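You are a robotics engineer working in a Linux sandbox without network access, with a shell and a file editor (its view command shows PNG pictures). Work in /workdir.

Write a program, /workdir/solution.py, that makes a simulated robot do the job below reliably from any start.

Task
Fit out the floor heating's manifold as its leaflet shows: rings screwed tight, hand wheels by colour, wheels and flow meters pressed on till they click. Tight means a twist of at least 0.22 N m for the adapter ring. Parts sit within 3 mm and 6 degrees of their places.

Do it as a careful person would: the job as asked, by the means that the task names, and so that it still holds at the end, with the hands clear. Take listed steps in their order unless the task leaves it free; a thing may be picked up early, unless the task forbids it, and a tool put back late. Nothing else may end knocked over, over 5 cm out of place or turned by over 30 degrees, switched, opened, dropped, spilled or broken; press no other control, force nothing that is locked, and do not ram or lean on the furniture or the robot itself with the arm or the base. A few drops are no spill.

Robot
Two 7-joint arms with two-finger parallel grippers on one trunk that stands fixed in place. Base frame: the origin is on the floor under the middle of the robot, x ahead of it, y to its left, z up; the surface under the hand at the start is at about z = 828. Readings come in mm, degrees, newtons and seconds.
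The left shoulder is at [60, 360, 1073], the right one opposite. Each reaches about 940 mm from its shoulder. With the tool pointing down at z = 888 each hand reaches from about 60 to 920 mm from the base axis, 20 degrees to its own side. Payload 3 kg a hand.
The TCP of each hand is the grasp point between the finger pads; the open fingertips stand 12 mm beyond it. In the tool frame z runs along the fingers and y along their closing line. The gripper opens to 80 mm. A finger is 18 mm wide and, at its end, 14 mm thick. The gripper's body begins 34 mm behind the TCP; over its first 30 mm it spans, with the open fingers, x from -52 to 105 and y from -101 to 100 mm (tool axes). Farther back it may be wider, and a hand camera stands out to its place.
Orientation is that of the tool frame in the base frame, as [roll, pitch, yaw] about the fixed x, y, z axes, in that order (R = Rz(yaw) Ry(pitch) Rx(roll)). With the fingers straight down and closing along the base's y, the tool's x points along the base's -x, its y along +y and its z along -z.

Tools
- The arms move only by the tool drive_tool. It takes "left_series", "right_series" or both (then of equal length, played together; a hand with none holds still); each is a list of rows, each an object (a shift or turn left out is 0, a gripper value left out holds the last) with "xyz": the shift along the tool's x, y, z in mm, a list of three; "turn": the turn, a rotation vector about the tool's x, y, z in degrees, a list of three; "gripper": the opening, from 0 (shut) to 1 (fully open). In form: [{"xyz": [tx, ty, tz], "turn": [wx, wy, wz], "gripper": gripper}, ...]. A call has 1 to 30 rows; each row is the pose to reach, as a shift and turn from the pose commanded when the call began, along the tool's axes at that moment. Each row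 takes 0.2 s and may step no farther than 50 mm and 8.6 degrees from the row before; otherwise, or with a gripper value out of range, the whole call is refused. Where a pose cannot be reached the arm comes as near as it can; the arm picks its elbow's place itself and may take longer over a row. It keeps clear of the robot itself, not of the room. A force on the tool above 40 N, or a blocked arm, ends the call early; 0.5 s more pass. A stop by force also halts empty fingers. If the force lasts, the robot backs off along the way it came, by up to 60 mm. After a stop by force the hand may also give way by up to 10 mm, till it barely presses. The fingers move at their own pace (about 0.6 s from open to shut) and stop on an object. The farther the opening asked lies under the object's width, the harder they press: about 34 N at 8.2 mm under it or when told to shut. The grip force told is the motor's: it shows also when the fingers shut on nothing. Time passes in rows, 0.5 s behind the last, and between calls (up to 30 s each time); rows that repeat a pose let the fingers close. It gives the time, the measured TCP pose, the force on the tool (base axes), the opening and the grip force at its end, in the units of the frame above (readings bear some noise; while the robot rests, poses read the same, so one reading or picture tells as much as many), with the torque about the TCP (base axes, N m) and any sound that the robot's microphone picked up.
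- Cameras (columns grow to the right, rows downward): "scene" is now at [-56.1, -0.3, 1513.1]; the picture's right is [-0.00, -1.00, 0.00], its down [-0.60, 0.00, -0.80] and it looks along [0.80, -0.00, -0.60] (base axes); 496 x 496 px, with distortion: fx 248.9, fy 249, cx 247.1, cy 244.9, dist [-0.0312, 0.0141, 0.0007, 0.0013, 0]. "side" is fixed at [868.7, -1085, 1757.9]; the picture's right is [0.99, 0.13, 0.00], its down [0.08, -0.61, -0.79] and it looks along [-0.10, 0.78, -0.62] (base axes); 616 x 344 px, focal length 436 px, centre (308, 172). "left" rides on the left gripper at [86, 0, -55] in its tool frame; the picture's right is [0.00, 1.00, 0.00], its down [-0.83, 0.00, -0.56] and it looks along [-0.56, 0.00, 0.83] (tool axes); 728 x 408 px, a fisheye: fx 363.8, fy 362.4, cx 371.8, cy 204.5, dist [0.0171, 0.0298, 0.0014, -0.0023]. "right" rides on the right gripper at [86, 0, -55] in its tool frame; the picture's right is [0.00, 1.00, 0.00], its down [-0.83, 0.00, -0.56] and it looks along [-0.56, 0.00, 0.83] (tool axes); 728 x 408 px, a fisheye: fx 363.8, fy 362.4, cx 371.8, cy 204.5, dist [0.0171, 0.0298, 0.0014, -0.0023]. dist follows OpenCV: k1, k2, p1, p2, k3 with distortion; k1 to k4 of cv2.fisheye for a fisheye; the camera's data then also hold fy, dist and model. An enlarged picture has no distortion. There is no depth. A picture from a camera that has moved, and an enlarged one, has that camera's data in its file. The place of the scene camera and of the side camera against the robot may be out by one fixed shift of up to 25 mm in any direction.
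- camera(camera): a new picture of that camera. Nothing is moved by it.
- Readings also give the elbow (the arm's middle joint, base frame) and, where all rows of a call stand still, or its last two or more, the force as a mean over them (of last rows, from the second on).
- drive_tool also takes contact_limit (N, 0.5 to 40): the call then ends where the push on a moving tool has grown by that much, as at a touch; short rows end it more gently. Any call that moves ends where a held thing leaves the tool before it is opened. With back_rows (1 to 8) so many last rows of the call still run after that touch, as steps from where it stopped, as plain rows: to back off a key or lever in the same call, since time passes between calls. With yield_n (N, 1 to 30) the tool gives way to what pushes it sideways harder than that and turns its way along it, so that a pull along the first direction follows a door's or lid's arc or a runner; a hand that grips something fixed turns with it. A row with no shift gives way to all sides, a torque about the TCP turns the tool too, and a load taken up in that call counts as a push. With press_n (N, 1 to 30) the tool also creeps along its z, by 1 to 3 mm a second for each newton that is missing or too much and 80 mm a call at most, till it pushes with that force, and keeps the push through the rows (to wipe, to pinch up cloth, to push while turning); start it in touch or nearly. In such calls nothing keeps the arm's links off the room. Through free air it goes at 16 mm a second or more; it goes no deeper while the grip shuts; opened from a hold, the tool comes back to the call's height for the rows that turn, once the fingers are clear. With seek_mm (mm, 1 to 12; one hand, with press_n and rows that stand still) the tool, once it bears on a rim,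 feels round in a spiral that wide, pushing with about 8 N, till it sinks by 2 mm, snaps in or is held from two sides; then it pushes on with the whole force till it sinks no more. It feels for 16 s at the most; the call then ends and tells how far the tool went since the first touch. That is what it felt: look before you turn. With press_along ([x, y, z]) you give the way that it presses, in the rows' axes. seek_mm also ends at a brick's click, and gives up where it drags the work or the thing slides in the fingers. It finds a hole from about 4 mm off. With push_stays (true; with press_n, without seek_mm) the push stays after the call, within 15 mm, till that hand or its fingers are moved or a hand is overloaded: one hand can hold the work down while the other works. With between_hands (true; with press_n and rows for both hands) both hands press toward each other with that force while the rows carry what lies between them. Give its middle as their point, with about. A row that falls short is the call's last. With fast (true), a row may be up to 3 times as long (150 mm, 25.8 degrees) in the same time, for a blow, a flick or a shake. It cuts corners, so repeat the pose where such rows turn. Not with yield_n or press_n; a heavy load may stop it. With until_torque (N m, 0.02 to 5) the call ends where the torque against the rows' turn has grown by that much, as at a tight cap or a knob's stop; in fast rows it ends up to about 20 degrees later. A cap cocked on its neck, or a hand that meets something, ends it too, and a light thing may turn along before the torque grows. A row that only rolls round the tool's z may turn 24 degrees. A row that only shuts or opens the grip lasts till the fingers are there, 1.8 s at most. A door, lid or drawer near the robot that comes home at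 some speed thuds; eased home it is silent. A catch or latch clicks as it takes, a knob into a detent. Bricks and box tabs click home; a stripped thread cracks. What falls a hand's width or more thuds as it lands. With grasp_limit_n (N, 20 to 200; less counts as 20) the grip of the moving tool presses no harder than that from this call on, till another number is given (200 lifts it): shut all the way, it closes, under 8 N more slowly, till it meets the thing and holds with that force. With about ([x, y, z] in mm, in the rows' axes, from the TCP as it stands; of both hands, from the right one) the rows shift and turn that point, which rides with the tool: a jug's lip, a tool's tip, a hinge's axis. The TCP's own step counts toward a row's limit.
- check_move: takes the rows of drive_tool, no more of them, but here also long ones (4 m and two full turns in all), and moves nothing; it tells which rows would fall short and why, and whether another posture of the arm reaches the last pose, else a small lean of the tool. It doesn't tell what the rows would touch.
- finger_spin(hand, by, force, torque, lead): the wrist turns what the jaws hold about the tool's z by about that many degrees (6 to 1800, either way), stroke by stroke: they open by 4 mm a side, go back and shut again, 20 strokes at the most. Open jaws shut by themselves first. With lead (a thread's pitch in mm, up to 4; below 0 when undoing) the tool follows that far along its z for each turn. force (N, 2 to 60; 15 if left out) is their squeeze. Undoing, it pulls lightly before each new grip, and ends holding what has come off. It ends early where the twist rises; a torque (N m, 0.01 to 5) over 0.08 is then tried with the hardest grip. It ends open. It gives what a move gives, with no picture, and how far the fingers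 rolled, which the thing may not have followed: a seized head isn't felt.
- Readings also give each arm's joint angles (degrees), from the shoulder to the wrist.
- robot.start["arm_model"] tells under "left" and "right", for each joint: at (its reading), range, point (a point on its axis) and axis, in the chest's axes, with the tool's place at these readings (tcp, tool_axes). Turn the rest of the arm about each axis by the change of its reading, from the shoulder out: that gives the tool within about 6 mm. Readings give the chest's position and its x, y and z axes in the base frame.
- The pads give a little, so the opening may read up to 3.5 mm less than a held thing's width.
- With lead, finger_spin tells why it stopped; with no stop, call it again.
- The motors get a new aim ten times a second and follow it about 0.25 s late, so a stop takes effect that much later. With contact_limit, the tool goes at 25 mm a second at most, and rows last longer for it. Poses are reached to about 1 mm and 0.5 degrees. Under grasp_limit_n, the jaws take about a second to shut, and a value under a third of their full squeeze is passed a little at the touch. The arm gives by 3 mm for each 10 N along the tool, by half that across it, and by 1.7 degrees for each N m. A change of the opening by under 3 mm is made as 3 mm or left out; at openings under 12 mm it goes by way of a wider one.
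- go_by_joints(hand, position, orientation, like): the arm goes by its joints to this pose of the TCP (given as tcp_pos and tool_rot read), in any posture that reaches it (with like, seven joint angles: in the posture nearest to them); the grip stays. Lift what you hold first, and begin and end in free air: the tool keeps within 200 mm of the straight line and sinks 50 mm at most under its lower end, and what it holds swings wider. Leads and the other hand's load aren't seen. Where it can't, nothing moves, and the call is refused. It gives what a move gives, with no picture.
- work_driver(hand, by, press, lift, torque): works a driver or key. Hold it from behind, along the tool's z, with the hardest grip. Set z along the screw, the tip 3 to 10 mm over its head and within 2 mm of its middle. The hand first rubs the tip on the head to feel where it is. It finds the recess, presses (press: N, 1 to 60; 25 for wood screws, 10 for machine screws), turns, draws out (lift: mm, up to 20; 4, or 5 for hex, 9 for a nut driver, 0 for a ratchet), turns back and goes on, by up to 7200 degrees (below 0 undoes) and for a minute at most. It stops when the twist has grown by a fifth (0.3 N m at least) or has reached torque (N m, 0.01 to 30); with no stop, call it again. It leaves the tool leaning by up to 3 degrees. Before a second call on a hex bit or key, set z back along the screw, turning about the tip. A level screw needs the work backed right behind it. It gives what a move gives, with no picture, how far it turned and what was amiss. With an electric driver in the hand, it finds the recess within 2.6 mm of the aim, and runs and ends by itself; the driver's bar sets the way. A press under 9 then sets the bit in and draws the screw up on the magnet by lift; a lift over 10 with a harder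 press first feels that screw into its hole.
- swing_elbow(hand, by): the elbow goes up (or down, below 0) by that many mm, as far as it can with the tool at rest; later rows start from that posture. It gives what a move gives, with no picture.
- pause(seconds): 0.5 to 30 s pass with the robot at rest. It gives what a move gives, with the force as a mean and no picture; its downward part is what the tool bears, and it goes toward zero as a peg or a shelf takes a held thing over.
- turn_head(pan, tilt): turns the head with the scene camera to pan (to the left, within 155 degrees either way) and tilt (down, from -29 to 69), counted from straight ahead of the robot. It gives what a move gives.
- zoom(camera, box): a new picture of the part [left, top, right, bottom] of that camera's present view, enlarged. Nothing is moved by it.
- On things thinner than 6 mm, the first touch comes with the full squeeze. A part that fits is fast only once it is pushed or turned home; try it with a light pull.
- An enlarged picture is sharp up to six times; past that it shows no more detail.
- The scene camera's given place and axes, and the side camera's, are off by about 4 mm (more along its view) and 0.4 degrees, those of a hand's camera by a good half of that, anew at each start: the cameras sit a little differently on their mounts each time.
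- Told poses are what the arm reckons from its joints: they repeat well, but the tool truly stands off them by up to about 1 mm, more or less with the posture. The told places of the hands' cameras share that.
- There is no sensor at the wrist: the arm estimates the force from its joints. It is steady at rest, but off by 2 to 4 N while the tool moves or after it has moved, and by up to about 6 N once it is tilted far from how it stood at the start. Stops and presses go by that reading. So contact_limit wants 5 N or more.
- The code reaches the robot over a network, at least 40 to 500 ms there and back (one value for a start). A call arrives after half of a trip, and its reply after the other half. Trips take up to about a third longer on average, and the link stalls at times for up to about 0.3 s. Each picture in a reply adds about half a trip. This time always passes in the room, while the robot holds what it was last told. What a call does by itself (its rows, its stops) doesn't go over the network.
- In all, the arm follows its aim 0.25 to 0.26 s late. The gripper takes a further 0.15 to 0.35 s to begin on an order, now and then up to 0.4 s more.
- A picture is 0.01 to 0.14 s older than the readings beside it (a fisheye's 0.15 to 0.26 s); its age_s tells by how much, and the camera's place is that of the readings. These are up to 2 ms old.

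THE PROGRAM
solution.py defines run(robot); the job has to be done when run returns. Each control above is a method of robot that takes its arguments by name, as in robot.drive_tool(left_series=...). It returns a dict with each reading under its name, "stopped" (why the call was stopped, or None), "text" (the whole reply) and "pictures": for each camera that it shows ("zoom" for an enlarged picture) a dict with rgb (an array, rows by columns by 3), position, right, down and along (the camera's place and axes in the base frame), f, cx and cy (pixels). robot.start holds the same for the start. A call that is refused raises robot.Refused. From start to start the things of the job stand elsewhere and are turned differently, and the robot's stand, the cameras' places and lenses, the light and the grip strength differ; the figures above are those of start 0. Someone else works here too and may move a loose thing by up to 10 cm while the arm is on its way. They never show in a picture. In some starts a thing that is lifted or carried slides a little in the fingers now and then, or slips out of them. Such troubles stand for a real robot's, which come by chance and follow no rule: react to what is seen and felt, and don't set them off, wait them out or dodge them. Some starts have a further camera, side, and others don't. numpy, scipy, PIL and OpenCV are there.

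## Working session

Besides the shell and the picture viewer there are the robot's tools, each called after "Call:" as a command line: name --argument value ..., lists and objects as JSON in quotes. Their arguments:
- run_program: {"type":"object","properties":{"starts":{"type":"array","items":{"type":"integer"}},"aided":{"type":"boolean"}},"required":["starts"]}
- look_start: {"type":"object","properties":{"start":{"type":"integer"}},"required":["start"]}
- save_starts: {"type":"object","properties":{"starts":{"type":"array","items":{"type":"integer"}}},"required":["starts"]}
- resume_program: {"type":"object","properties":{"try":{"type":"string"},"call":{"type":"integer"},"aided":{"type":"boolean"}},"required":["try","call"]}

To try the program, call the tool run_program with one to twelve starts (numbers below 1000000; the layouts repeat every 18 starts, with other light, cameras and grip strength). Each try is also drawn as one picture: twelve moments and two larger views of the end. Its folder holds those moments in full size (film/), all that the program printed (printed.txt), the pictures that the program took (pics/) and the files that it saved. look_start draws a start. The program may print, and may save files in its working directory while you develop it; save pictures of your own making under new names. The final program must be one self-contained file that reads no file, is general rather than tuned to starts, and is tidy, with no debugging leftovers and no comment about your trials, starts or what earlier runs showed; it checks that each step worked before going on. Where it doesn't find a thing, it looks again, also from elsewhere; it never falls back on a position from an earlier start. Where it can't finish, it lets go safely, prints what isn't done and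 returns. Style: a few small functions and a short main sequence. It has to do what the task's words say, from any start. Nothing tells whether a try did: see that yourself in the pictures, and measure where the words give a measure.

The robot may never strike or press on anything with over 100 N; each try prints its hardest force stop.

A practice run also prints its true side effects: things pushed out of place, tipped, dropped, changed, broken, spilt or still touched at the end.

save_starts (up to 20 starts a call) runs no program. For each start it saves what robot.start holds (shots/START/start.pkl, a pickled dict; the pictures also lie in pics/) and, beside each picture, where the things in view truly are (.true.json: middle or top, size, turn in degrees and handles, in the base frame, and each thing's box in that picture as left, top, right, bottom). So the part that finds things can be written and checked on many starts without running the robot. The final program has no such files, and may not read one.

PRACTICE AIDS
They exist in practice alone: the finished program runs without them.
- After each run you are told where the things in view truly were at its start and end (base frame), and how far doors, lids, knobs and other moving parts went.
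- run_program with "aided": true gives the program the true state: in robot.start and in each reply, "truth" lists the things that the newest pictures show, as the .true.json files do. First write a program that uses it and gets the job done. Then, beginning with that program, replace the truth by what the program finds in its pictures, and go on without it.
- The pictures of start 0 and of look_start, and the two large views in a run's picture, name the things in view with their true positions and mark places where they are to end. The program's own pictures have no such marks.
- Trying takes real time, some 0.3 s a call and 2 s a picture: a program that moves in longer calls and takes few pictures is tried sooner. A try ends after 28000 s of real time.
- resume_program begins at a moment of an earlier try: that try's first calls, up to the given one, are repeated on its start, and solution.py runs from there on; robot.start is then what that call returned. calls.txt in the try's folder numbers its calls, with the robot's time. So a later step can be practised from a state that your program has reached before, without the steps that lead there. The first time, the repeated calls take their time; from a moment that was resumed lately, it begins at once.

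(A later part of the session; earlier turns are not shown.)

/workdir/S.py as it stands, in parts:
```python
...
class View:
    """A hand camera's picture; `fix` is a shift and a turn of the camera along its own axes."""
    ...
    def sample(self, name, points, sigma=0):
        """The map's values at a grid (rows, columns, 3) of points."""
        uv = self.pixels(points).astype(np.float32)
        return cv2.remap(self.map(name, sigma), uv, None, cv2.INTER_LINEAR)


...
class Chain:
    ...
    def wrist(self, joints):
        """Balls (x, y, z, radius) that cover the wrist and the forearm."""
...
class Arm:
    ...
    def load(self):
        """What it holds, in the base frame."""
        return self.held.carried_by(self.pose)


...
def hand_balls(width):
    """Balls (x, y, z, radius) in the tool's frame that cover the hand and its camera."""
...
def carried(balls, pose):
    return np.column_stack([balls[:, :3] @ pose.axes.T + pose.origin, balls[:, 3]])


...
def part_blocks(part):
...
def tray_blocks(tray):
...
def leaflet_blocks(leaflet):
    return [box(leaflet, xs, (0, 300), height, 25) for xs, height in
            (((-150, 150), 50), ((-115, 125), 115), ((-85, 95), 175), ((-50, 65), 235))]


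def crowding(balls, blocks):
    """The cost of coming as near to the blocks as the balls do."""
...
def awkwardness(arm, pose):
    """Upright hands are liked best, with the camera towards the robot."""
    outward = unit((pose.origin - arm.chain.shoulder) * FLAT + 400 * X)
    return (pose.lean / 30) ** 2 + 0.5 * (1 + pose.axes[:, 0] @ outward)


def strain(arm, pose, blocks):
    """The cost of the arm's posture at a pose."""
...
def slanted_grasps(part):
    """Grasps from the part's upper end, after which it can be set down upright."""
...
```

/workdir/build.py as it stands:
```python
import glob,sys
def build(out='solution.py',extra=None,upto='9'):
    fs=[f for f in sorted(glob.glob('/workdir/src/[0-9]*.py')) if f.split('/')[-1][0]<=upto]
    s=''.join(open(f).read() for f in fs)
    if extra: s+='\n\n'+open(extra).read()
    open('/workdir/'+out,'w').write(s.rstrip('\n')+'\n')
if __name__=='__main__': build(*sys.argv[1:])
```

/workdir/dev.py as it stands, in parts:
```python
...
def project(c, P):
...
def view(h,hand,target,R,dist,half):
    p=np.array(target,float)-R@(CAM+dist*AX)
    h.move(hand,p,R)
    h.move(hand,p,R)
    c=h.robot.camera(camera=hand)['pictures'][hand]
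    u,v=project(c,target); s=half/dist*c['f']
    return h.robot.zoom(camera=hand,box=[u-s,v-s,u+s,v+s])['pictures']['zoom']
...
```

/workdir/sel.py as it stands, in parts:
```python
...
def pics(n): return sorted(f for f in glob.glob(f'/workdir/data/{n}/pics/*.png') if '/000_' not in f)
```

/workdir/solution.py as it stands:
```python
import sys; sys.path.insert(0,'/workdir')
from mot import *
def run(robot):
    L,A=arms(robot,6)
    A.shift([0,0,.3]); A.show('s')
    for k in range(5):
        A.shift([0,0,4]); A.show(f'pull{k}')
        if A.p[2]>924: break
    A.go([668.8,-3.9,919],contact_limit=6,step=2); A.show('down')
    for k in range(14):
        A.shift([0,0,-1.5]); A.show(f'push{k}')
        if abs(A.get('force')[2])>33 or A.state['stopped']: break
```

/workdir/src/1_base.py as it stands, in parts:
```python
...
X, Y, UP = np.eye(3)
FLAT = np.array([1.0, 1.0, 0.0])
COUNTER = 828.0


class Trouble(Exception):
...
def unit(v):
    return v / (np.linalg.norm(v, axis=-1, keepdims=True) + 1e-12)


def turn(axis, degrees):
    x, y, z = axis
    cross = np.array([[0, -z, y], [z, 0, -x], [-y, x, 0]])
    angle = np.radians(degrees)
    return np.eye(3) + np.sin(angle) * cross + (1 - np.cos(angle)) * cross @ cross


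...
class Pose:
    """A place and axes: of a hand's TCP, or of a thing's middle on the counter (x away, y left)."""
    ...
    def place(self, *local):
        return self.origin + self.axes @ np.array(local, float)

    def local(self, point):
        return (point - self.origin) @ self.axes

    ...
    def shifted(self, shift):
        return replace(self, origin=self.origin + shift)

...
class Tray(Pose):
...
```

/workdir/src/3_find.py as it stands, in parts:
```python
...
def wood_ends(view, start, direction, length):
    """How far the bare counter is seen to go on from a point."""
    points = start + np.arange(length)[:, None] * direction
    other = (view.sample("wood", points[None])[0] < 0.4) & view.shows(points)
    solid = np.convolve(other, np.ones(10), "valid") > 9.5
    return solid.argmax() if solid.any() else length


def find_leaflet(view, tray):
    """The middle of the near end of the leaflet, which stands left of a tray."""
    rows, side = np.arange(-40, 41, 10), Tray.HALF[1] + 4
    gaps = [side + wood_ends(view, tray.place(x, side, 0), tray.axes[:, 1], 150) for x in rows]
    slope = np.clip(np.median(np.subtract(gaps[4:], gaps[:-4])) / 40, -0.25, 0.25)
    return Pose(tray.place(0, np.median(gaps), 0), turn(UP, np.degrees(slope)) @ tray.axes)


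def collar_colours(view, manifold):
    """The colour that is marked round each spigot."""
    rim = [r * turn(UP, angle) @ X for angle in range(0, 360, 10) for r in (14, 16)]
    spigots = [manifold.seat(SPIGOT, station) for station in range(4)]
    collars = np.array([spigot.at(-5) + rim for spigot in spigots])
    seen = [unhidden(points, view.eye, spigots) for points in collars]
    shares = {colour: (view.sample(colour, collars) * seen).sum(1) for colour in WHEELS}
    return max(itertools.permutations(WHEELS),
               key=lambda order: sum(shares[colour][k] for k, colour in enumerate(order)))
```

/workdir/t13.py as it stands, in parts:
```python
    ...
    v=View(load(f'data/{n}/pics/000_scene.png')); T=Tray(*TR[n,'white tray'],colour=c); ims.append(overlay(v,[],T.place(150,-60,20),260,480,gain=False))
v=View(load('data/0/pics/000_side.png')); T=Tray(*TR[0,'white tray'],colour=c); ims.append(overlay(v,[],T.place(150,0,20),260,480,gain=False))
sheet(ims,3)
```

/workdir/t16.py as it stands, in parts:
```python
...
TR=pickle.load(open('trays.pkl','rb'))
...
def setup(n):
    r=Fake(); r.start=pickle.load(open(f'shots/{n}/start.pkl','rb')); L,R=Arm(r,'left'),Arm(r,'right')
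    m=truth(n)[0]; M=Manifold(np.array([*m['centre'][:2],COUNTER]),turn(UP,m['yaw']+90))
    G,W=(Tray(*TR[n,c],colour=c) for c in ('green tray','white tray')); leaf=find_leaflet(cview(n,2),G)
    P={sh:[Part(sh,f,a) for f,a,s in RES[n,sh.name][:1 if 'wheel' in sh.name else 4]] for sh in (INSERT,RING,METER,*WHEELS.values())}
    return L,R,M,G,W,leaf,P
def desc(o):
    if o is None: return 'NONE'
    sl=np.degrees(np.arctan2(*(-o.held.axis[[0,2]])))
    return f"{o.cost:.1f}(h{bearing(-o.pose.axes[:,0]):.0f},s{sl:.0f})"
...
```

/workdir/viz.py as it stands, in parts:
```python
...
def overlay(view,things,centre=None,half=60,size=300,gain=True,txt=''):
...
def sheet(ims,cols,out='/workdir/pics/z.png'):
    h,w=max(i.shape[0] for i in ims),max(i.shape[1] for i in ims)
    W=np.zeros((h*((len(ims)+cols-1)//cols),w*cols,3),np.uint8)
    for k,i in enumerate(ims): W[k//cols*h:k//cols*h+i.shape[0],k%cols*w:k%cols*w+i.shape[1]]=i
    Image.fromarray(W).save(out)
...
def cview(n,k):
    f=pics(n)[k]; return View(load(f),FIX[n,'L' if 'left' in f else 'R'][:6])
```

```bash
cd /workdir && export OMP_NUM_THREADS=1 && python3 build.py S.py && (python3 t16.py 1 2 3 4 5 6 7 8 > /tmp/a.txt & sleep 3; python3 t16.py 9 10 11 12 13 15 16 17 > /tmp/b.txt; wait); cat /tmp/a.txt /tmp/b.txt
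```

```text
1  1.2(h-0,s12) 1.2(h-0,s12) 1.2(h-0,s12) 1.3(h36,s12) | 0.3(h-0,s12) 0.0(h-0,s-0) 0.2(h-60,s-0) 0.3(h72,s-0) | 0.4(h24,s12) 1.0(h72,s12) 0.4(h-0,s12) 0.4(h24,s12) | 0.9(h-0,s12) 14.2(h99,s51) 13.4(h-117,s45) pinch 2.8(h14,s97) | 10
2  2.6(h-12,s24) 1.3(h-12,s12) 1.2(h-12,s12) 4.0(h72,s24) | 1.4(h-12,s24) 0.6(h24,s12) 0.6(h-72,s12) 29.8(h-84,s-45) | 0.0(h12,s-0) 0.0(h-0,s-0) 0.1(h-24,s-0) 0.1(h-0,s-0) | 0.9(h-0,s-0) 0.9(h-12,s-0) 0.9(h-12,s-0) pinch 12.7(h-18,s-180) | 13
3  1.2(h-12,s12) 1.2(h-0,s12) 1.2(h-12,s12) 1.5(h60,s12) | 0.4(h-12,s12) 0.3(h-0,s12) 0.2(h-0,s-0) 2.6(h-72,s-24) | 0.4(h-12,s12) 0.5(h-36,s12) 0.4(h24,s12) 0.4(h-0,s12) | 0.9(h-0,s-0) 0.9(h-0,s-0) 8.0(h-150,s45) pinch 7.5(h82,s97) | 10
4  1.2(h-0,s12) 1.2(h-0,s12) 1.2(h-0,s12) 6.2(h48,s36) | 0.0(h-0,s-0) 0.1(h36,s-0) 0.2(h-60,s-0) 6.6(h-120,s-45) | 1.4(h-0,s24) 0.4(h-0,s12) 0.4(h12,s12) 0.4(h12,s12) | 17.2(h60,s51) 13.3(h144,s51) pinch 10.8(h11,s97) pinch 9.4(h-7,s180) | 9
5  1.2(h-0,s12) 1.2(h-0,s12) 1.2(h-0,s12) 1.2(h-0,s12) | 0.0(h24,s-0) 0.0(h-0,s-0) 0.2(h-48,s-0) 0.3(h72,s-0) | 1.4(h36,s24) 0.7(h60,s12) 0.4(h-0,s12) 0.4(h12,s12) | 0.9(h-0,s12) 0.9(h-12,s12) 10.1(h-146,s51) 14.4(h-108,s51) | 10
6  1.2(h-0,s12) 1.2(h-0,s12) 1.2(h-0,s12) 2.9(h72,s24) | 0.0(h-0,s-0) 0.0(h-0,s-0) 0.3(h-72,s-0) 0.6(h72,s12) | 1.4(h12,s24) 0.5(h-24,s12) 0.4(h-12,s12) 0.4(h12,s12) | 0.9(h-0,s12) 0.9(h-12,s12) 10.6(h-130,s51) 35.8(h73,s51) | 11
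7  1.2(h-0,s12) 1.2(h-0,s12) 1.2(h-12,s12) 1.2(h-0,s12) | 0.1(h-36,s-0) 0.0(h-0,s-0) 0.3(h-72,s-0) 0.3(h72,s-0) | 0.0(h24,s-0) 0.6(h-24,s12) 0.4(h-0,s12) 0.5(h36,s12) | 0.9(h-0,s-0) 0.9(h-0,s-0) 0.9(h-0,s-0) 29.1(h85,s51) | 12
8  1.2(h-0,s12) 1.2(h-0,s12) 1.4(h60,s12) 28.8(h-132,s-51) | 0.1(h-0,s-0) 0.0(h-0,s-0) 0.3(h72,s-0) 0.3(h-72,s-0) | 3.1(h12,s36) 1.4(h-24,s24) 0.4(h12,s12) 0.0(h12,s-0) | 4.0(h12,s36) 9.6(h-130,s45) 12.4(h101,s45) 34.1(h122,s51) | 10
9  2.6(h-12,s24) 1.2(h-12,s12) 1.2(h-12,s12) 1.2(h-12,s12) | 1.5(h-24,s24) 0.4(h-0,s12) 0.5(h-60,s12) 2.1(h-72,s-24) | 0.1(h-24,s-0) 0.1(h-24,s-0) 0.1(h-24,s-0) 0.1(h-0,s-0) | 0.9(h-12,s-0) 18.7(h-172,s51) 23.7(h-86,s45) pinch 9.6(h5,s180) | 10
10  2.5(h-12,s24) 1.2(h-12,s12) 1.2(h-0,s12) 1.7(h-0,s12) | 1.4(h-0,s24) 0.4(h24,s12) 2.3(h-24,s-0) 4.2(h72,s12) | 0.3(h-24,s-0) 0.3(h24,s-0) 0.3(h-36,s-0) 0.2(h12,s-0) | 0.9(h-0,s-0) 0.9(h-12,s-0) 0.9(h-12,s-0) pinch 7.5(h-74,s97) | 12
11  1.2(h-12,s12) 1.2(h-12,s12) 1.2(h12,s12) 1.4(h48,s12) | 0.4(h24,s12) 0.0(h-0,s-0) 0.1(h-48,s-0) 2.3(h-72,s-24) | 0.0(h-0,s-0) 0.5(h-36,s12) 0.6(h-60,s12) 0.4(h12,s12) | 0.9(h-12,s-0) 0.9(h-12,s-0) 0.9(h-0,s-0) 8.1(h-151,s45) | 12
12  1.2(h-0,s12) 1.2(h-0,s12) 1.2(h-0,s12) 1.2(h-12,s12) | 0.3(h-0,s12) 0.4(h-0,s12) 0.3(h-72,s-0) 0.3(h72,s-0) | 0.4(h24,s12) 0.1(h-24,s-0) 0.0(h-0,s-0) 0.1(h-0,s-0) | 0.9(h-0,s12) 0.9(h-0,s-0) 0.9(h-0,s-0) pinch 10.3(h2,s180) | 12
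13  1.2(h-0,s12) 1.2(h-0,s12) 1.2(h-0,s12) pinch NONE | 0.0(h-0,s-0) 0.0(h-0,s-0) 0.2(h-60,s-0) 5.6(h84,s24) | 1.4(h24,s24) 1.3(h60,s12) 0.4(h12,s12) 0.4(h12,s12) | 0.9(h-0,s12) 0.9(h-0,s-0) 0.9(h12,s-0) pinch 3.2(h-40,s-180) | 12
15  2.5(h-12,s24) 1.2(h-12,s12) 1.2(h-0,s12) 3.2(h72,s24) | 1.4(h-12,s24) 0.3(h-0,s12) 0.2(h-60,s-0) 1.6(h72,s-0) | 0.1(h-24,s-0) 0.4(h-0,s12) 0.5(h36,s-0) 0.4(h-0,s-0) | 0.9(h-0,s-0) 9.5(h-175,s51) 16.1(h61,s51) 12.1(h96,s45) | 9
16  1.2(h-0,s12) 1.2(h-0,s12) 1.3(h36,s12) 2.6(h36,s24) | 0.0(h-0,s-0) 0.0(h-0,s-0) 0.3(h-72,s-0) 0.5(h96,s-0) | 2.6(h-0,s24) 0.7(h-60,s12) 0.4(h-0,s12) 0.0(h12,s-0) | 4.0(h24,s36) 2.0(h-0,s24) 0.9(h-0,s12) pinch 10.5(h-77,s97) | 12
17  1.2(h-0,s12) 1.2(h-0,s12) 1.2(h-0,s12) 5.9(h24,s24) | 0.0(h-0,s-0) 0.0(h-0,s-0) 0.3(h-72,s-0) 2.1(h84,s12) | 1.4(h12,s24) 0.9(h-60,s12) 0.4(h-12,s12) 0.4(h12,s12) | 0.9(h-0,s-0) 0.9(h-0,s-0) 9.1(h-30,s51) pinch 3.0(h-9,s-180) | 11
```

```bash
cd /workdir && cat > t17.py <<'E'
from t16 import *
def gapsof(balls,B):
    x, y, dx, dy, long, wide, radius, top, margin = B.T
    x, y = balls[:, :1] - x, balls[:, 1:2] - y
    along, across = abs(x * dx + y * dy) - long, abs(y * dx - x * dy) - wide
    aside = np.where((along > 0) & (across > 0), np.hypot(along, across), np.maximum(along, across))
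    aside, over = aside - radius, balls[:, 2:3] - top
    g = np.where((aside > 0) & (over > 0), np.hypot(aside, over), np.maximum(aside, over))- balls[:, 3:]
    return [(int(B[k,7]),round(g[:,k].min()),balls[g[:,k].argmin(),2:].round().tolist()) for k in range(len(B)) if g[:,k].min()<margin[k]]
if __name__=='__main__':
  for n,sh in ((13,INSERT),(8,INSERT),(2,RING),(14,RING),(4,RING)):
    L,R,M,G,W,leaf,P=setup(n)
    p=max(P[sh],key=lambda p:G.local(p.foot)[1]+.3*G.local(p.foot)[0]); print(n,sh.name,'local',G.local(p.foot),'leaf',leaf.local(p.foot),p.foot)
    B=np.array([*tray_blocks(G),*leaflet_blocks(leaf),*(b for q in ([p]+(P[RING] if sh is INSERT else [])) for b in part_blocks(q))])
    rows=[]
    for g in slanted_grasps(p):
        c=crowding(carried(hand_balls(g.opening),g.pose),B)+g.cost+awkwardness(L,g.pose)
        if c<120: rows.append((c+strain(L,g.pose,B),c,g))
    for t,c,g in sorted(rows,key=lambda r:r[0])[:3]+sorted(rows,key=lambda r:r[1])[:2]:
        leg=L.chain.leg(L.park,g.pose,L.park_joints,4); q=leg[1][-1] if leg else None
        print('  ',round(t,1),round(c,1),desc(g),gapsof(carried(hand_balls(g.opening),g.pose),B),'W',q is not None and (gapsof(L.chain.wrist(q),B),q.round()))
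E
python3 t17.py
```

```text
13 valve insert local [ 78.16 115.3    4.  ] leaf [ 82.04 -34.69   4.  ] [735.09 572.06 832.  ]
   40.3 40.3 0.0(h-120,s-51) [(1088, 0, [907.0, 0.0]), (878, 7, [870.0, 0.0]), (943, -1, [907.0, 0.0]), (1003, -1, [907.0, 0.0]), (1063, -1, [907.0, 0.0]), (855, 4, [856.0, 0.0])] W ([], array([  3.,  38., -21., 104., -81.,  25., -57.]))
   46.4 46.4 2.0(h-120,s-51) [(1088, 0, [907.0, 0.0]), (878, 9, [870.0, 0.0]), (943, -1, [907.0, 0.0]), (1003, -1, [907.0, 0.0]), (1063, -1, [907.0, 0.0]), (852, 6, [856.0, 0.0]), (855, 1, [856.0, 0.0]), (868, 4, [860.0, 0.0])] W ([], array([  3.,  38., -21., 104., -81.,  25., -57.]))
   84.0 83.7 0.0(h-120,s-45) [(1088, -2, [909.0, 0.0]), (878, 7, [869.0, 0.0]), (943, -4, [909.0, 0.0]), (1003, -4, [909.0, 0.0]), (1063, -4, [909.0, 0.0]), (855, 4, [856.0, 0.0])] W ([(1063, 19, [1085.0, 60.0])], array([  4.,  38., -22., 105., -68.,  21., -70.]))
   40.3 40.3 0.0(h-120,s-51) [(1088, 0, [907.0, 0.0]), (878, 7, [870.0, 0.0]), (943, -1, [907.0, 0.0]), (1003, -1, [907.0, 0.0]), (1063, -1, [907.0, 0.0]), (855, 4, [856.0, 0.0])] W ([], array([  3.,  38., -21., 104., -81.,  25., -57.]))
   46.4 46.4 2.0(h-120,s-51) [(1088, 0, [907.0, 0.0]), (878, 9, [870.0, 0.0]), (943, -1, [907.0, 0.0]), (1003, -1, [907.0, 0.0]), (1063, -1, [907.0, 0.0]), (852, 6, [856.0, 0.0]), (855, 1, [856.0, 0.0]), (868, 4, [860.0, 0.0])] W ([], array([  3.,  38., -21., 104., -81.,  25., -57.]))
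8 valve insert local [ 89.66 119.51   4.  ] leaf [ 89.66 -70.49   4.  ] [843.51 518.75 832.  ]
   24.6 24.6 0.0(h-132,s-51) [(1088, -2, [907.0, 0.0]), (943, 14, [907.0, 0.0]), (1003, 14, [907.0, 0.0]), (1063, 14, [907.0, 0.0]), (855, 4, [856.0, 0.0])] W ([], array([  6.,  51., -22.,  84., -65.,  19., -76.]))
   31.3 31.3 2.0(h-132,s-51) [(1088, -2, [907.0, 0.0]), (943, 14, [907.0, 0.0]), (1003, 14, [907.0, 0.0]), (1063, 14, [907.0, 0.0]), (852, 6, [856.0, 0.0]), (855, 1, [856.0, 0.0]), (868, 4, [860.0, 0.0])] W ([], array([  6.,  51., -22.,  84., -65.,  19., -76.]))
   42.7 42.7 0.0(h-132,s-45) [(1088, -4, [909.0, 0.0]), (943, 11, [909.0, 0.0]), (1003, 11, [909.0, 0.0]), (1063, 11, [909.0, 0.0]), (855, 4, [856.0, 0.0])] W ([(1063, 24, [1066.0, 60.0])], array([  4.,  51., -19.,  85., -51.,  19., -91.]))
   24.6 24.6 0.0(h-132,s-51) [(1088, -2, [907.0, 0.0]), (943, 14, [907.0, 0.0]), (1003, 14, [907.0, 0.0]), (1063, 14, [907.0, 0.0]), (855, 4, [856.0, 0.0])] W ([], array([  6.,  51., -22.,  84., -65.,  19., -76.]))
   31.3 31.3 2.0(h-132,s-51) [(1088, -2, [907.0, 0.0]), (943, 14, [907.0, 0.0]), (1003, 14, [907.0, 0.0]), (1063, 14, [907.0, 0.0]), (852, 6, [856.0, 0.0]), (855, 1, [856.0, 0.0]), (868, 4, [860.0, 0.0])] W ([], array([  6.,  51., -22.,  84., -65.,  19., -76.]))
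2 adapter ring local [-71.87 101.27   4.  ] leaf [-63.03 -63.87   4.  ] [694.26 346.01 832.  ]
   27.1 27.1 2.0(h-84,s-45) [(840, -1, [835.0, 0.0]), (1003, 25, [962.0, 21.0]), (848, 4, [835.0, 0.0])] W ([], array([ 18.,  41.,  -7.,  96., -42.,  67., -47.]))
   29.4 29.4 2.0(h-108,s-51) [(840, -1, [835.0, 0.0]), (848, 4, [839.0, 0.0])] W ([], array([ 18.,  35.,  -7., 108., -64.,  54., -47.]))
   31.1 31.1 0.0(h-108,s-45) [(840, -1, [840.0, 0.0]), (1003, 25, [962.0, 21.0])] W ([], array([ 18.,  34.,  -9., 109., -58.,  48., -52.]))
   27.1 27.1 2.0(h-84,s-45) [(840, -1, [835.0, 0.0]), (1003, 25, [962.0, 21.0]), (848, 4, [835.0, 0.0])] W ([], array([ 18.,  41.,  -7.,  96., -42.,  67., -47.]))
   29.4 29.4 2.0(h-108,s-51) [(840, -1, [835.0, 0.0]), (848, 4, [839.0, 0.0])] W ([], array([ 18.,  35.,  -7., 108., -64.,  54., -47.]))
14 adapter ring local [-62.62 105.2    4.  ] leaf [ -57.45 -104.8     4.  ] [707.44 356.8  832.  ]
   16.4 16.4 0.0(h-108,s-51) [(840, 0, [835.0, 0.0]), (840, 1, [842.0, 0.0])] W ([], array([ 17.,  37.,  -7., 106., -65.,  53., -49.]))
   17.6 17.6 0.0(h12,s36) [(840, 0, [840.0, 0.0]), (878, 12, [881.0, 0.0]), (943, 8, [889.0, 0.0]), (1003, 9, [889.0, 0.0])] W ([], array([ 24.,  35., -28., 125., -24., -13.,  43.]))
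   17.7 17.4 0.0(h-0,s36) [(840, 1, [840.0, 0.0]), (878, 5, [874.0, 0.0]), (943, 4, [889.0, 0.0]), (1003, 4, [889.0, 0.0]), (1063, 18, [889.0, 0.0])] W ([], array([ -6.,  33.,  12., 124.,  30., -15., -30.]))
   16.4 16.4 0.0(h-108,s-51) [(840, 0, [835.0, 0.0]), (840, 1, [842.0, 0.0])] W ([], array([ 17.,  37.,  -7., 106., -65.,  53., -49.]))
   17.7 17.4 0.0(h-0,s36) [(840, 1, [840.0, 0.0]), (878, 5, [874.0, 0.0]), (943, 4, [889.0, 0.0]), (1003, 4, [889.0, 0.0]), (1063, 18, [889.0, 0.0])] W ([], array([ -6.,  33.,  12., 124.,  30., -15., -30.]))
4 adapter ring local [-0.24 89.61  4.  ] leaf [  6.29 -65.09   4.  ] [661.   479.93 832.  ]
   3.5 3.5 0.0(h-120,s-45) [(846, 4, [848.0, 0.0])] W ([], array([  7.,  28., -15., 120., -83.,  29., -50.]))
   3.8 3.8 0.0(h-120,s-51) [(846, 5, [849.0, 0.0])] W ([], array([  5.,  28., -12., 121., -92.,  35., -42.]))
   5.9 5.9 0.0(h-132,s-51) [(840, 3, [842.0, 0.0]), (878, 18, [886.0, 0.0]), (943, 15, [886.0, 0.0]), (1003, 15, [886.0, 0.0])] W ([], array([   5.,   28.,  -14.,  121., -108.,   27.,  -36.]))
   9.7 2.0 0.0(h60,s24) [(846, 5, [843.0, 0.0]), (878, 21, [889.0, 0.0]), (943, 18, [917.0, 0.0]), (1003, 18, [917.0, 0.0])] W ([(1003, 19, [1066.0, 60.0]), (1063, 0, [1066.0, 60.0])], array([ -2.,  27.,  -9., 121., -42.,  22.,  88.]))
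   3.5 3.5 0.0(h-120,s-45) [(846, 4, [848.0, 0.0])] W ([], array([  7.,  28., -15., 120., -83.,  29., -50.]))
```

```bash
cd /workdir && cat > t18.py <<'E'
from t16 import *
ims=[]
for n in (13,8,2,14):
    G=Tray(*TR[n,'green tray'],colour='green tray')
    for k in (0,6):
        v=cview(n,k); ims.append(overlay(v,[],G.place(90,60,20),260,400,gain=False,txt=str(n)))
sheet(ims,4)
E
python3 t18.py
```

```text
(no output)
```

View /workdir/pics/z.png

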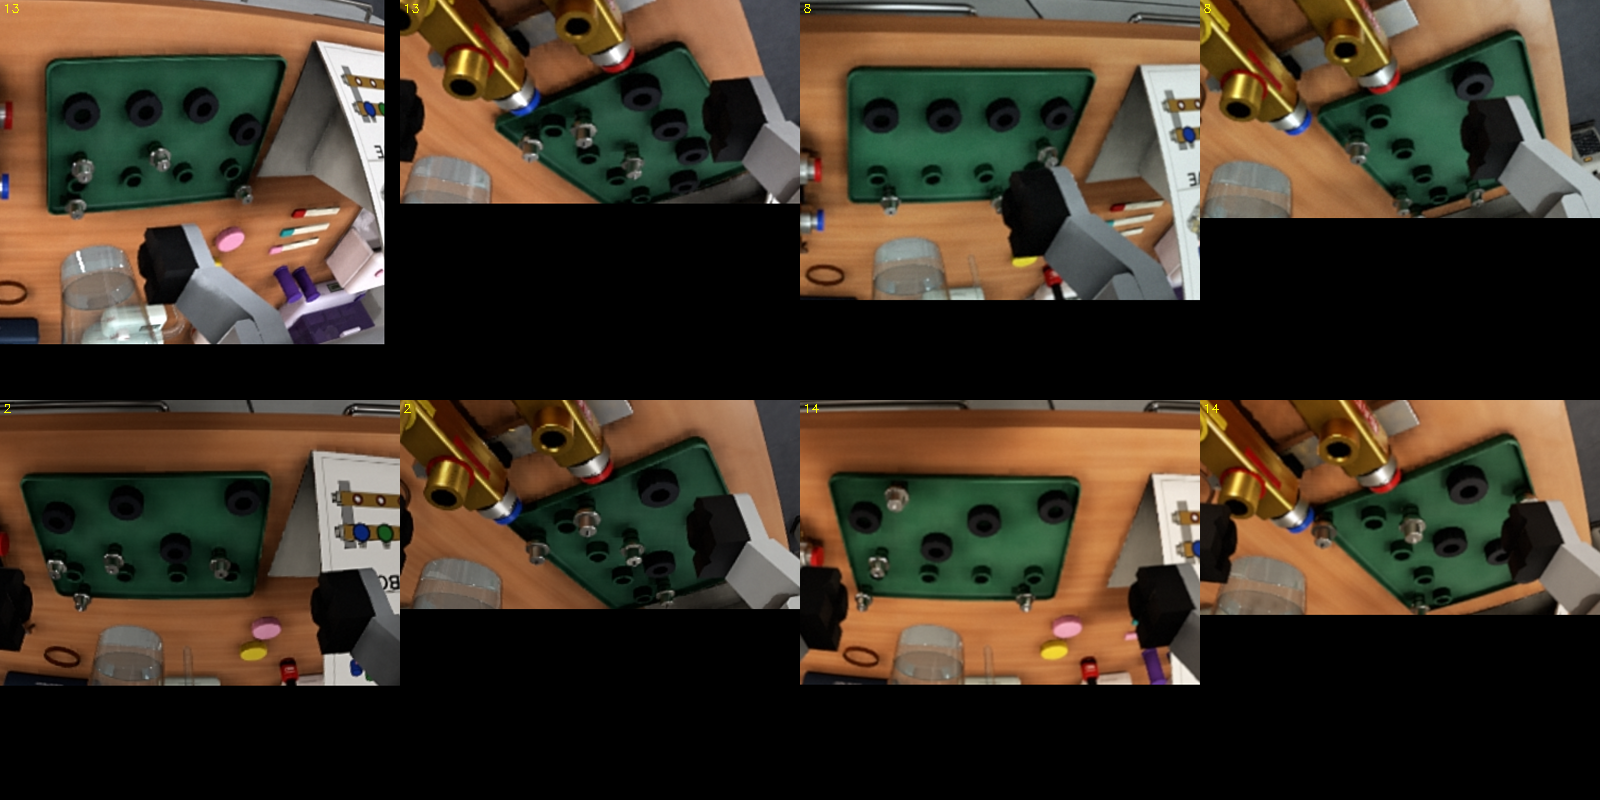

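```bash
cd /workdir && python3 - <<'E'
s=open('/workdir/src/3_find.py').read()
old=s[s.index('def find_leaflet'):s.index('def collar_colours')]
new='''def find_leaflet(view, tray):
    """The middle of the open end of the leaflet, which stands like a tent left of a tray."""
    rows, side = np.arange(-40, 41, 10), Tray.HALF[1] + 4
    gaps = [side + wood_ends(view, tray.place(x, side, 0), tray.axes[:, 1], 150) for x in rows]
    slope = np.clip(np.median(np.subtract(gaps[4:], gaps[:-4])) / 40, -0.25, 0.25)
    end = Pose(tray.place(0, np.median(gaps), 0), turn(UP, -np.degrees(slope)) @ tray.axes)
    xs = np.arange(-170.0, 171)
    other = 0.5 - view.sample("wood", np.array([[end.place(x, 8, 0) for x in xs]]))[0]
    fits = np.convolve(other, np.r_[[-3] * 12, [1] * 2 * TENT_HALF, [-3] * 12], "same")
    return end.shifted(xs[fits.argmax()] * end.axes[:, 0])


'''
s=s.replace(old,new)
open('/workdir/src/3_find.py','w').write(s)
s=open('/workdir/src/1_base.py').read()
s=s.replace('COUNTER = 828.0\n','COUNTER = 828.0\nTENT_HALF, TENT_HEIGHT = 88, 232  # of the standing leaflet\n')
open('/workdir/src/1_base.py','w').write(s)
E
cat > t18.py <<'E'
from t16 import *
ims=[]
for n in range(18):
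    G=Tray(*TR[n,'green tray'],colour='green tray'); v=cview(n,2); l=find_leaflet(v,G); l2=find_leaflet(cview(n,0),G)
    print(n,G.local(l.origin).round(),G.local(l2.origin).round(),end=';')
    if n%3==1:
        P=np.array([l.place(x,0,TENT_HEIGHT*(1-abs(x)/TENT_HALF)) for x in np.linspace(-TENT_HALF,TENT_HALF,61)]+[l.place(x,0,0) for x in np.linspace(-TENT_HALF,TENT_HALF,30)])
        ims.append(overlay(cview(n,0),[P],l.place(0,0,90),170,330,gain=False,txt=str(n)))
        p=load(f'data/{n}/pics/000_scene.png'); import dev
        v=View(p); v.pixels=lambda P,p=p:dev.project(p,P)
        ims.append(overlay(v,[P],l.place(0,0,110),200,330,gain=False,txt=str(n)))
sheet(ims,4)
E
python3 t18.py
```

```text
0 [ 38. 170.   0.] [ 37. 171.   0.];1 [ 42. 205.   0.] [ 14. 203.   0.];2 [ -4. 154.   0.] [-11. 154.   0.];3 [-23. 204.   0.] [ -4. 202.   0.];4 [ 22. 157.   0.] [ 21. 158.   0.];5 [ 35. 201.   0.] [ 36. 202.   0.];6 [ 30. 169.   0.] [ 32. 171.   0.];7 [ 33. 211.   0.] [ 32. 211.   0.];8 [  5. 190.   0.] [-16. 189.   0.];9 [ 49. 223.   0.] [ 55. 223.   0.];10 [ 56. 186.   0.] [ 39. 183.   0.];11 [-29. 208.   0.] [-28. 208.   0.];12 [ 35. 215.   0.] [ 16. 215.   0.];13 [  5. 158.   0.] [ -1. 158.   0.];14 [  6. 207.   0.] [ 10. 210.   0.];15 [ 62. 215.   0.] [ 44. 214.   0.];16 [ 27. 190.   0.] [ 10. 192.   0.];17 [ 27. 162.   0.] [ 27. 163.   0.];
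```

View /workdir/pics/z.png

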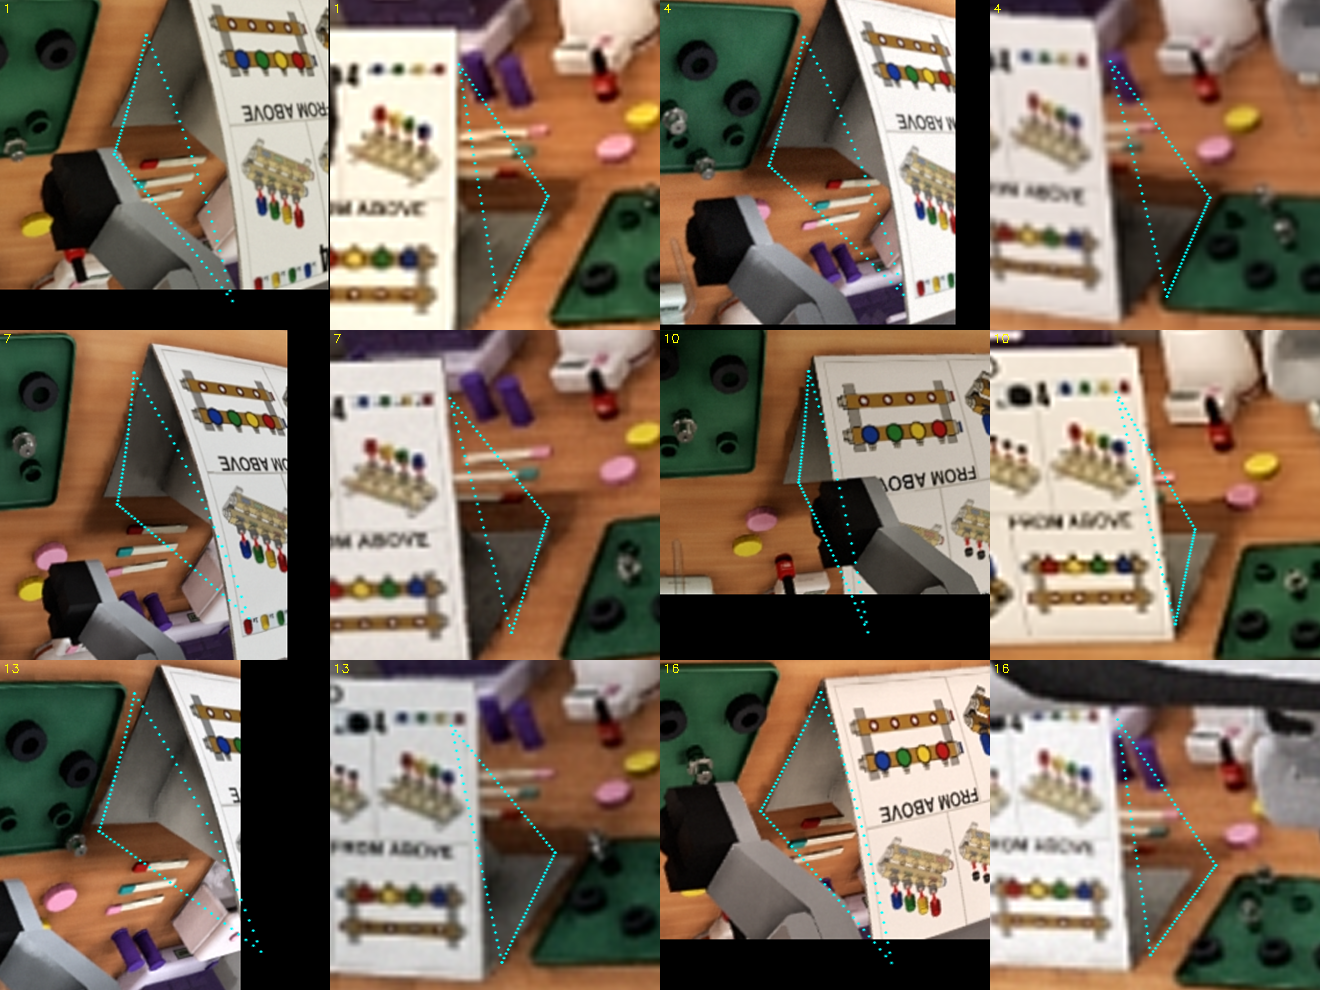

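```bash
cd /workdir && cat > t18.py <<'E'
from t16 import *
import dev
ims=[]
def crop(f,box,k):
    im=Image.open(f).convert('RGB').crop(box); im=im.resize((im.width*k,im.height*k),Image.BICUBIC); a=np.array(im)
    for x in range(box[0]//20*20+20,box[2],20): cv2.putText(a,str(x),((x-box[0])*k,10),0,.35,(0,255,255)); a[10:18,(x-box[0])*k]=255
    for y in range(box[1]//20*20+20,box[3],20): cv2.putText(a,str(y),(0,(y-box[1])*k),0,.35,(0,255,255)); a[(y-box[1])*k,20:30]=255
    return a
sheet([crop('data/0/pics/000_side.png',(240,0,380,140),5),crop(pics(0)[0],(490,90,728,408),2),crop('data/10/pics/000_scene.png',(20,170,160,310),5)],3)
E
python3 t18.py
```

```text
(no output)
```

View /workdir/pics/z.png

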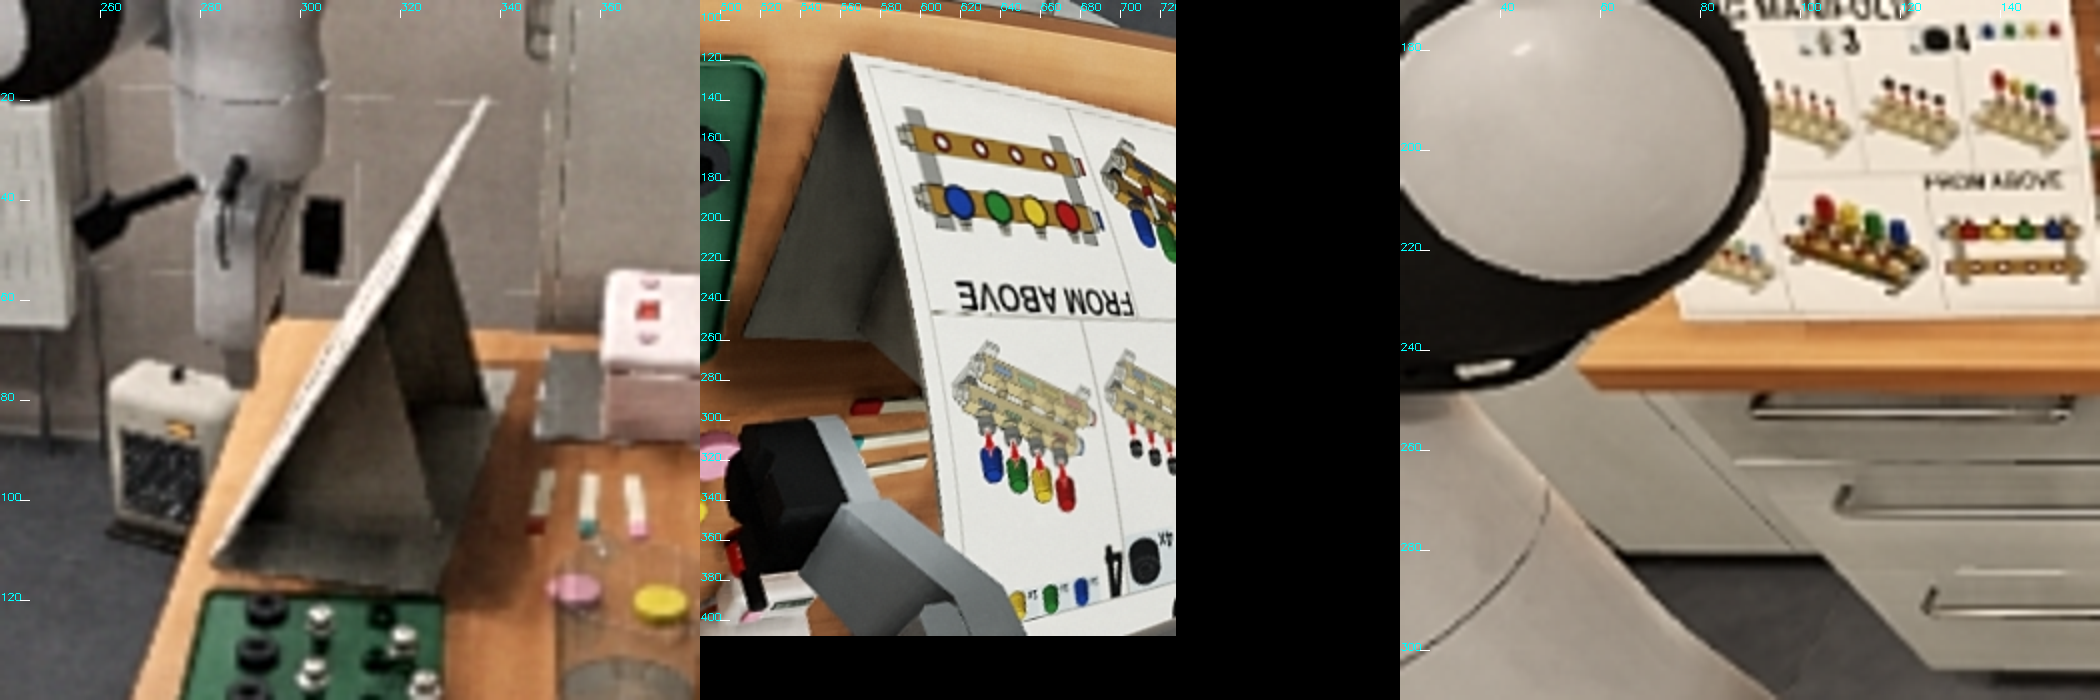

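```bash
cd /workdir && cat > t18.py <<'E'
from t16 import *
import dev
def onplane(pix,uv,p0,e1,e2):
    r=least_squares(lambda x:pix(p0+x[0]*e1+x[1]*e2)-uv,[0.,10]); return r.x
v=cview(0,0); G=Tray(*TR[0,'green tray'],colour='green tray'); o=G.place(0,170,2)
a=o+np.r_[onplane(v.pixels,(565,116),o,X,Y),0]; b=o+np.r_[onplane(v.pixels,(512,258),o,X,Y),0]
print(G.local(a),G.local(b),np.linalg.norm(a-b)); d=unit(b-a)
for uv in ((582,200),(598,285),(612,400)): print(onplane(v.pixels,uv,a,d,UP))
p=load('data/0/pics/000_side.png'); pix=lambda P:dev.project(p,P)
print('side',pix(a),pix(b))
for uv in ((283,111),(316,62)): print(onplane(pix,uv,a,d,UP))
ims=[]
for n in (1,4,7,10,13,16):
    G=Tray(*TR[n,'green tray'],colour='green tray'); l=find_leaflet(cview(n,2),G); v=cview(n,0)
    x0=-wood_ends(v,l.place(-150,6,0),l.axes[:,0],150)*-1-150
    P=np.array([l.place(x0+t*np.cos(np.radians(55)),0,t*np.sin(np.radians(55))) for t in np.arange(0,321,20)]+[l.place(x0+x,0,0) for x in range(0,201,20)])
    ims.append(overlay(v,[P],l.place(0,0,90),170,330,gain=False,txt=f'{n} {x0}'))
    p=load(f'data/{n}/pics/000_scene.png'); v=View(p); v.pixels=lambda P,p=p:dev.project(p,P)
    ims.append(overlay(v,[P],l.place(0,0,110),240,330,gain=False,txt=str(n)))
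sheet(ims,4)
E
python3 t18.py
```

```text
[-98.92 180.17   2.  ] [ 90.97 150.66   2.  ] 192.1689687335991
[52.98 76.14]
[ 92.31 145.57]
[136.35 229.11]
side [280.77 111.48] [325.85 116.86]
[9.8  3.59]
[148.07 234.63]
```

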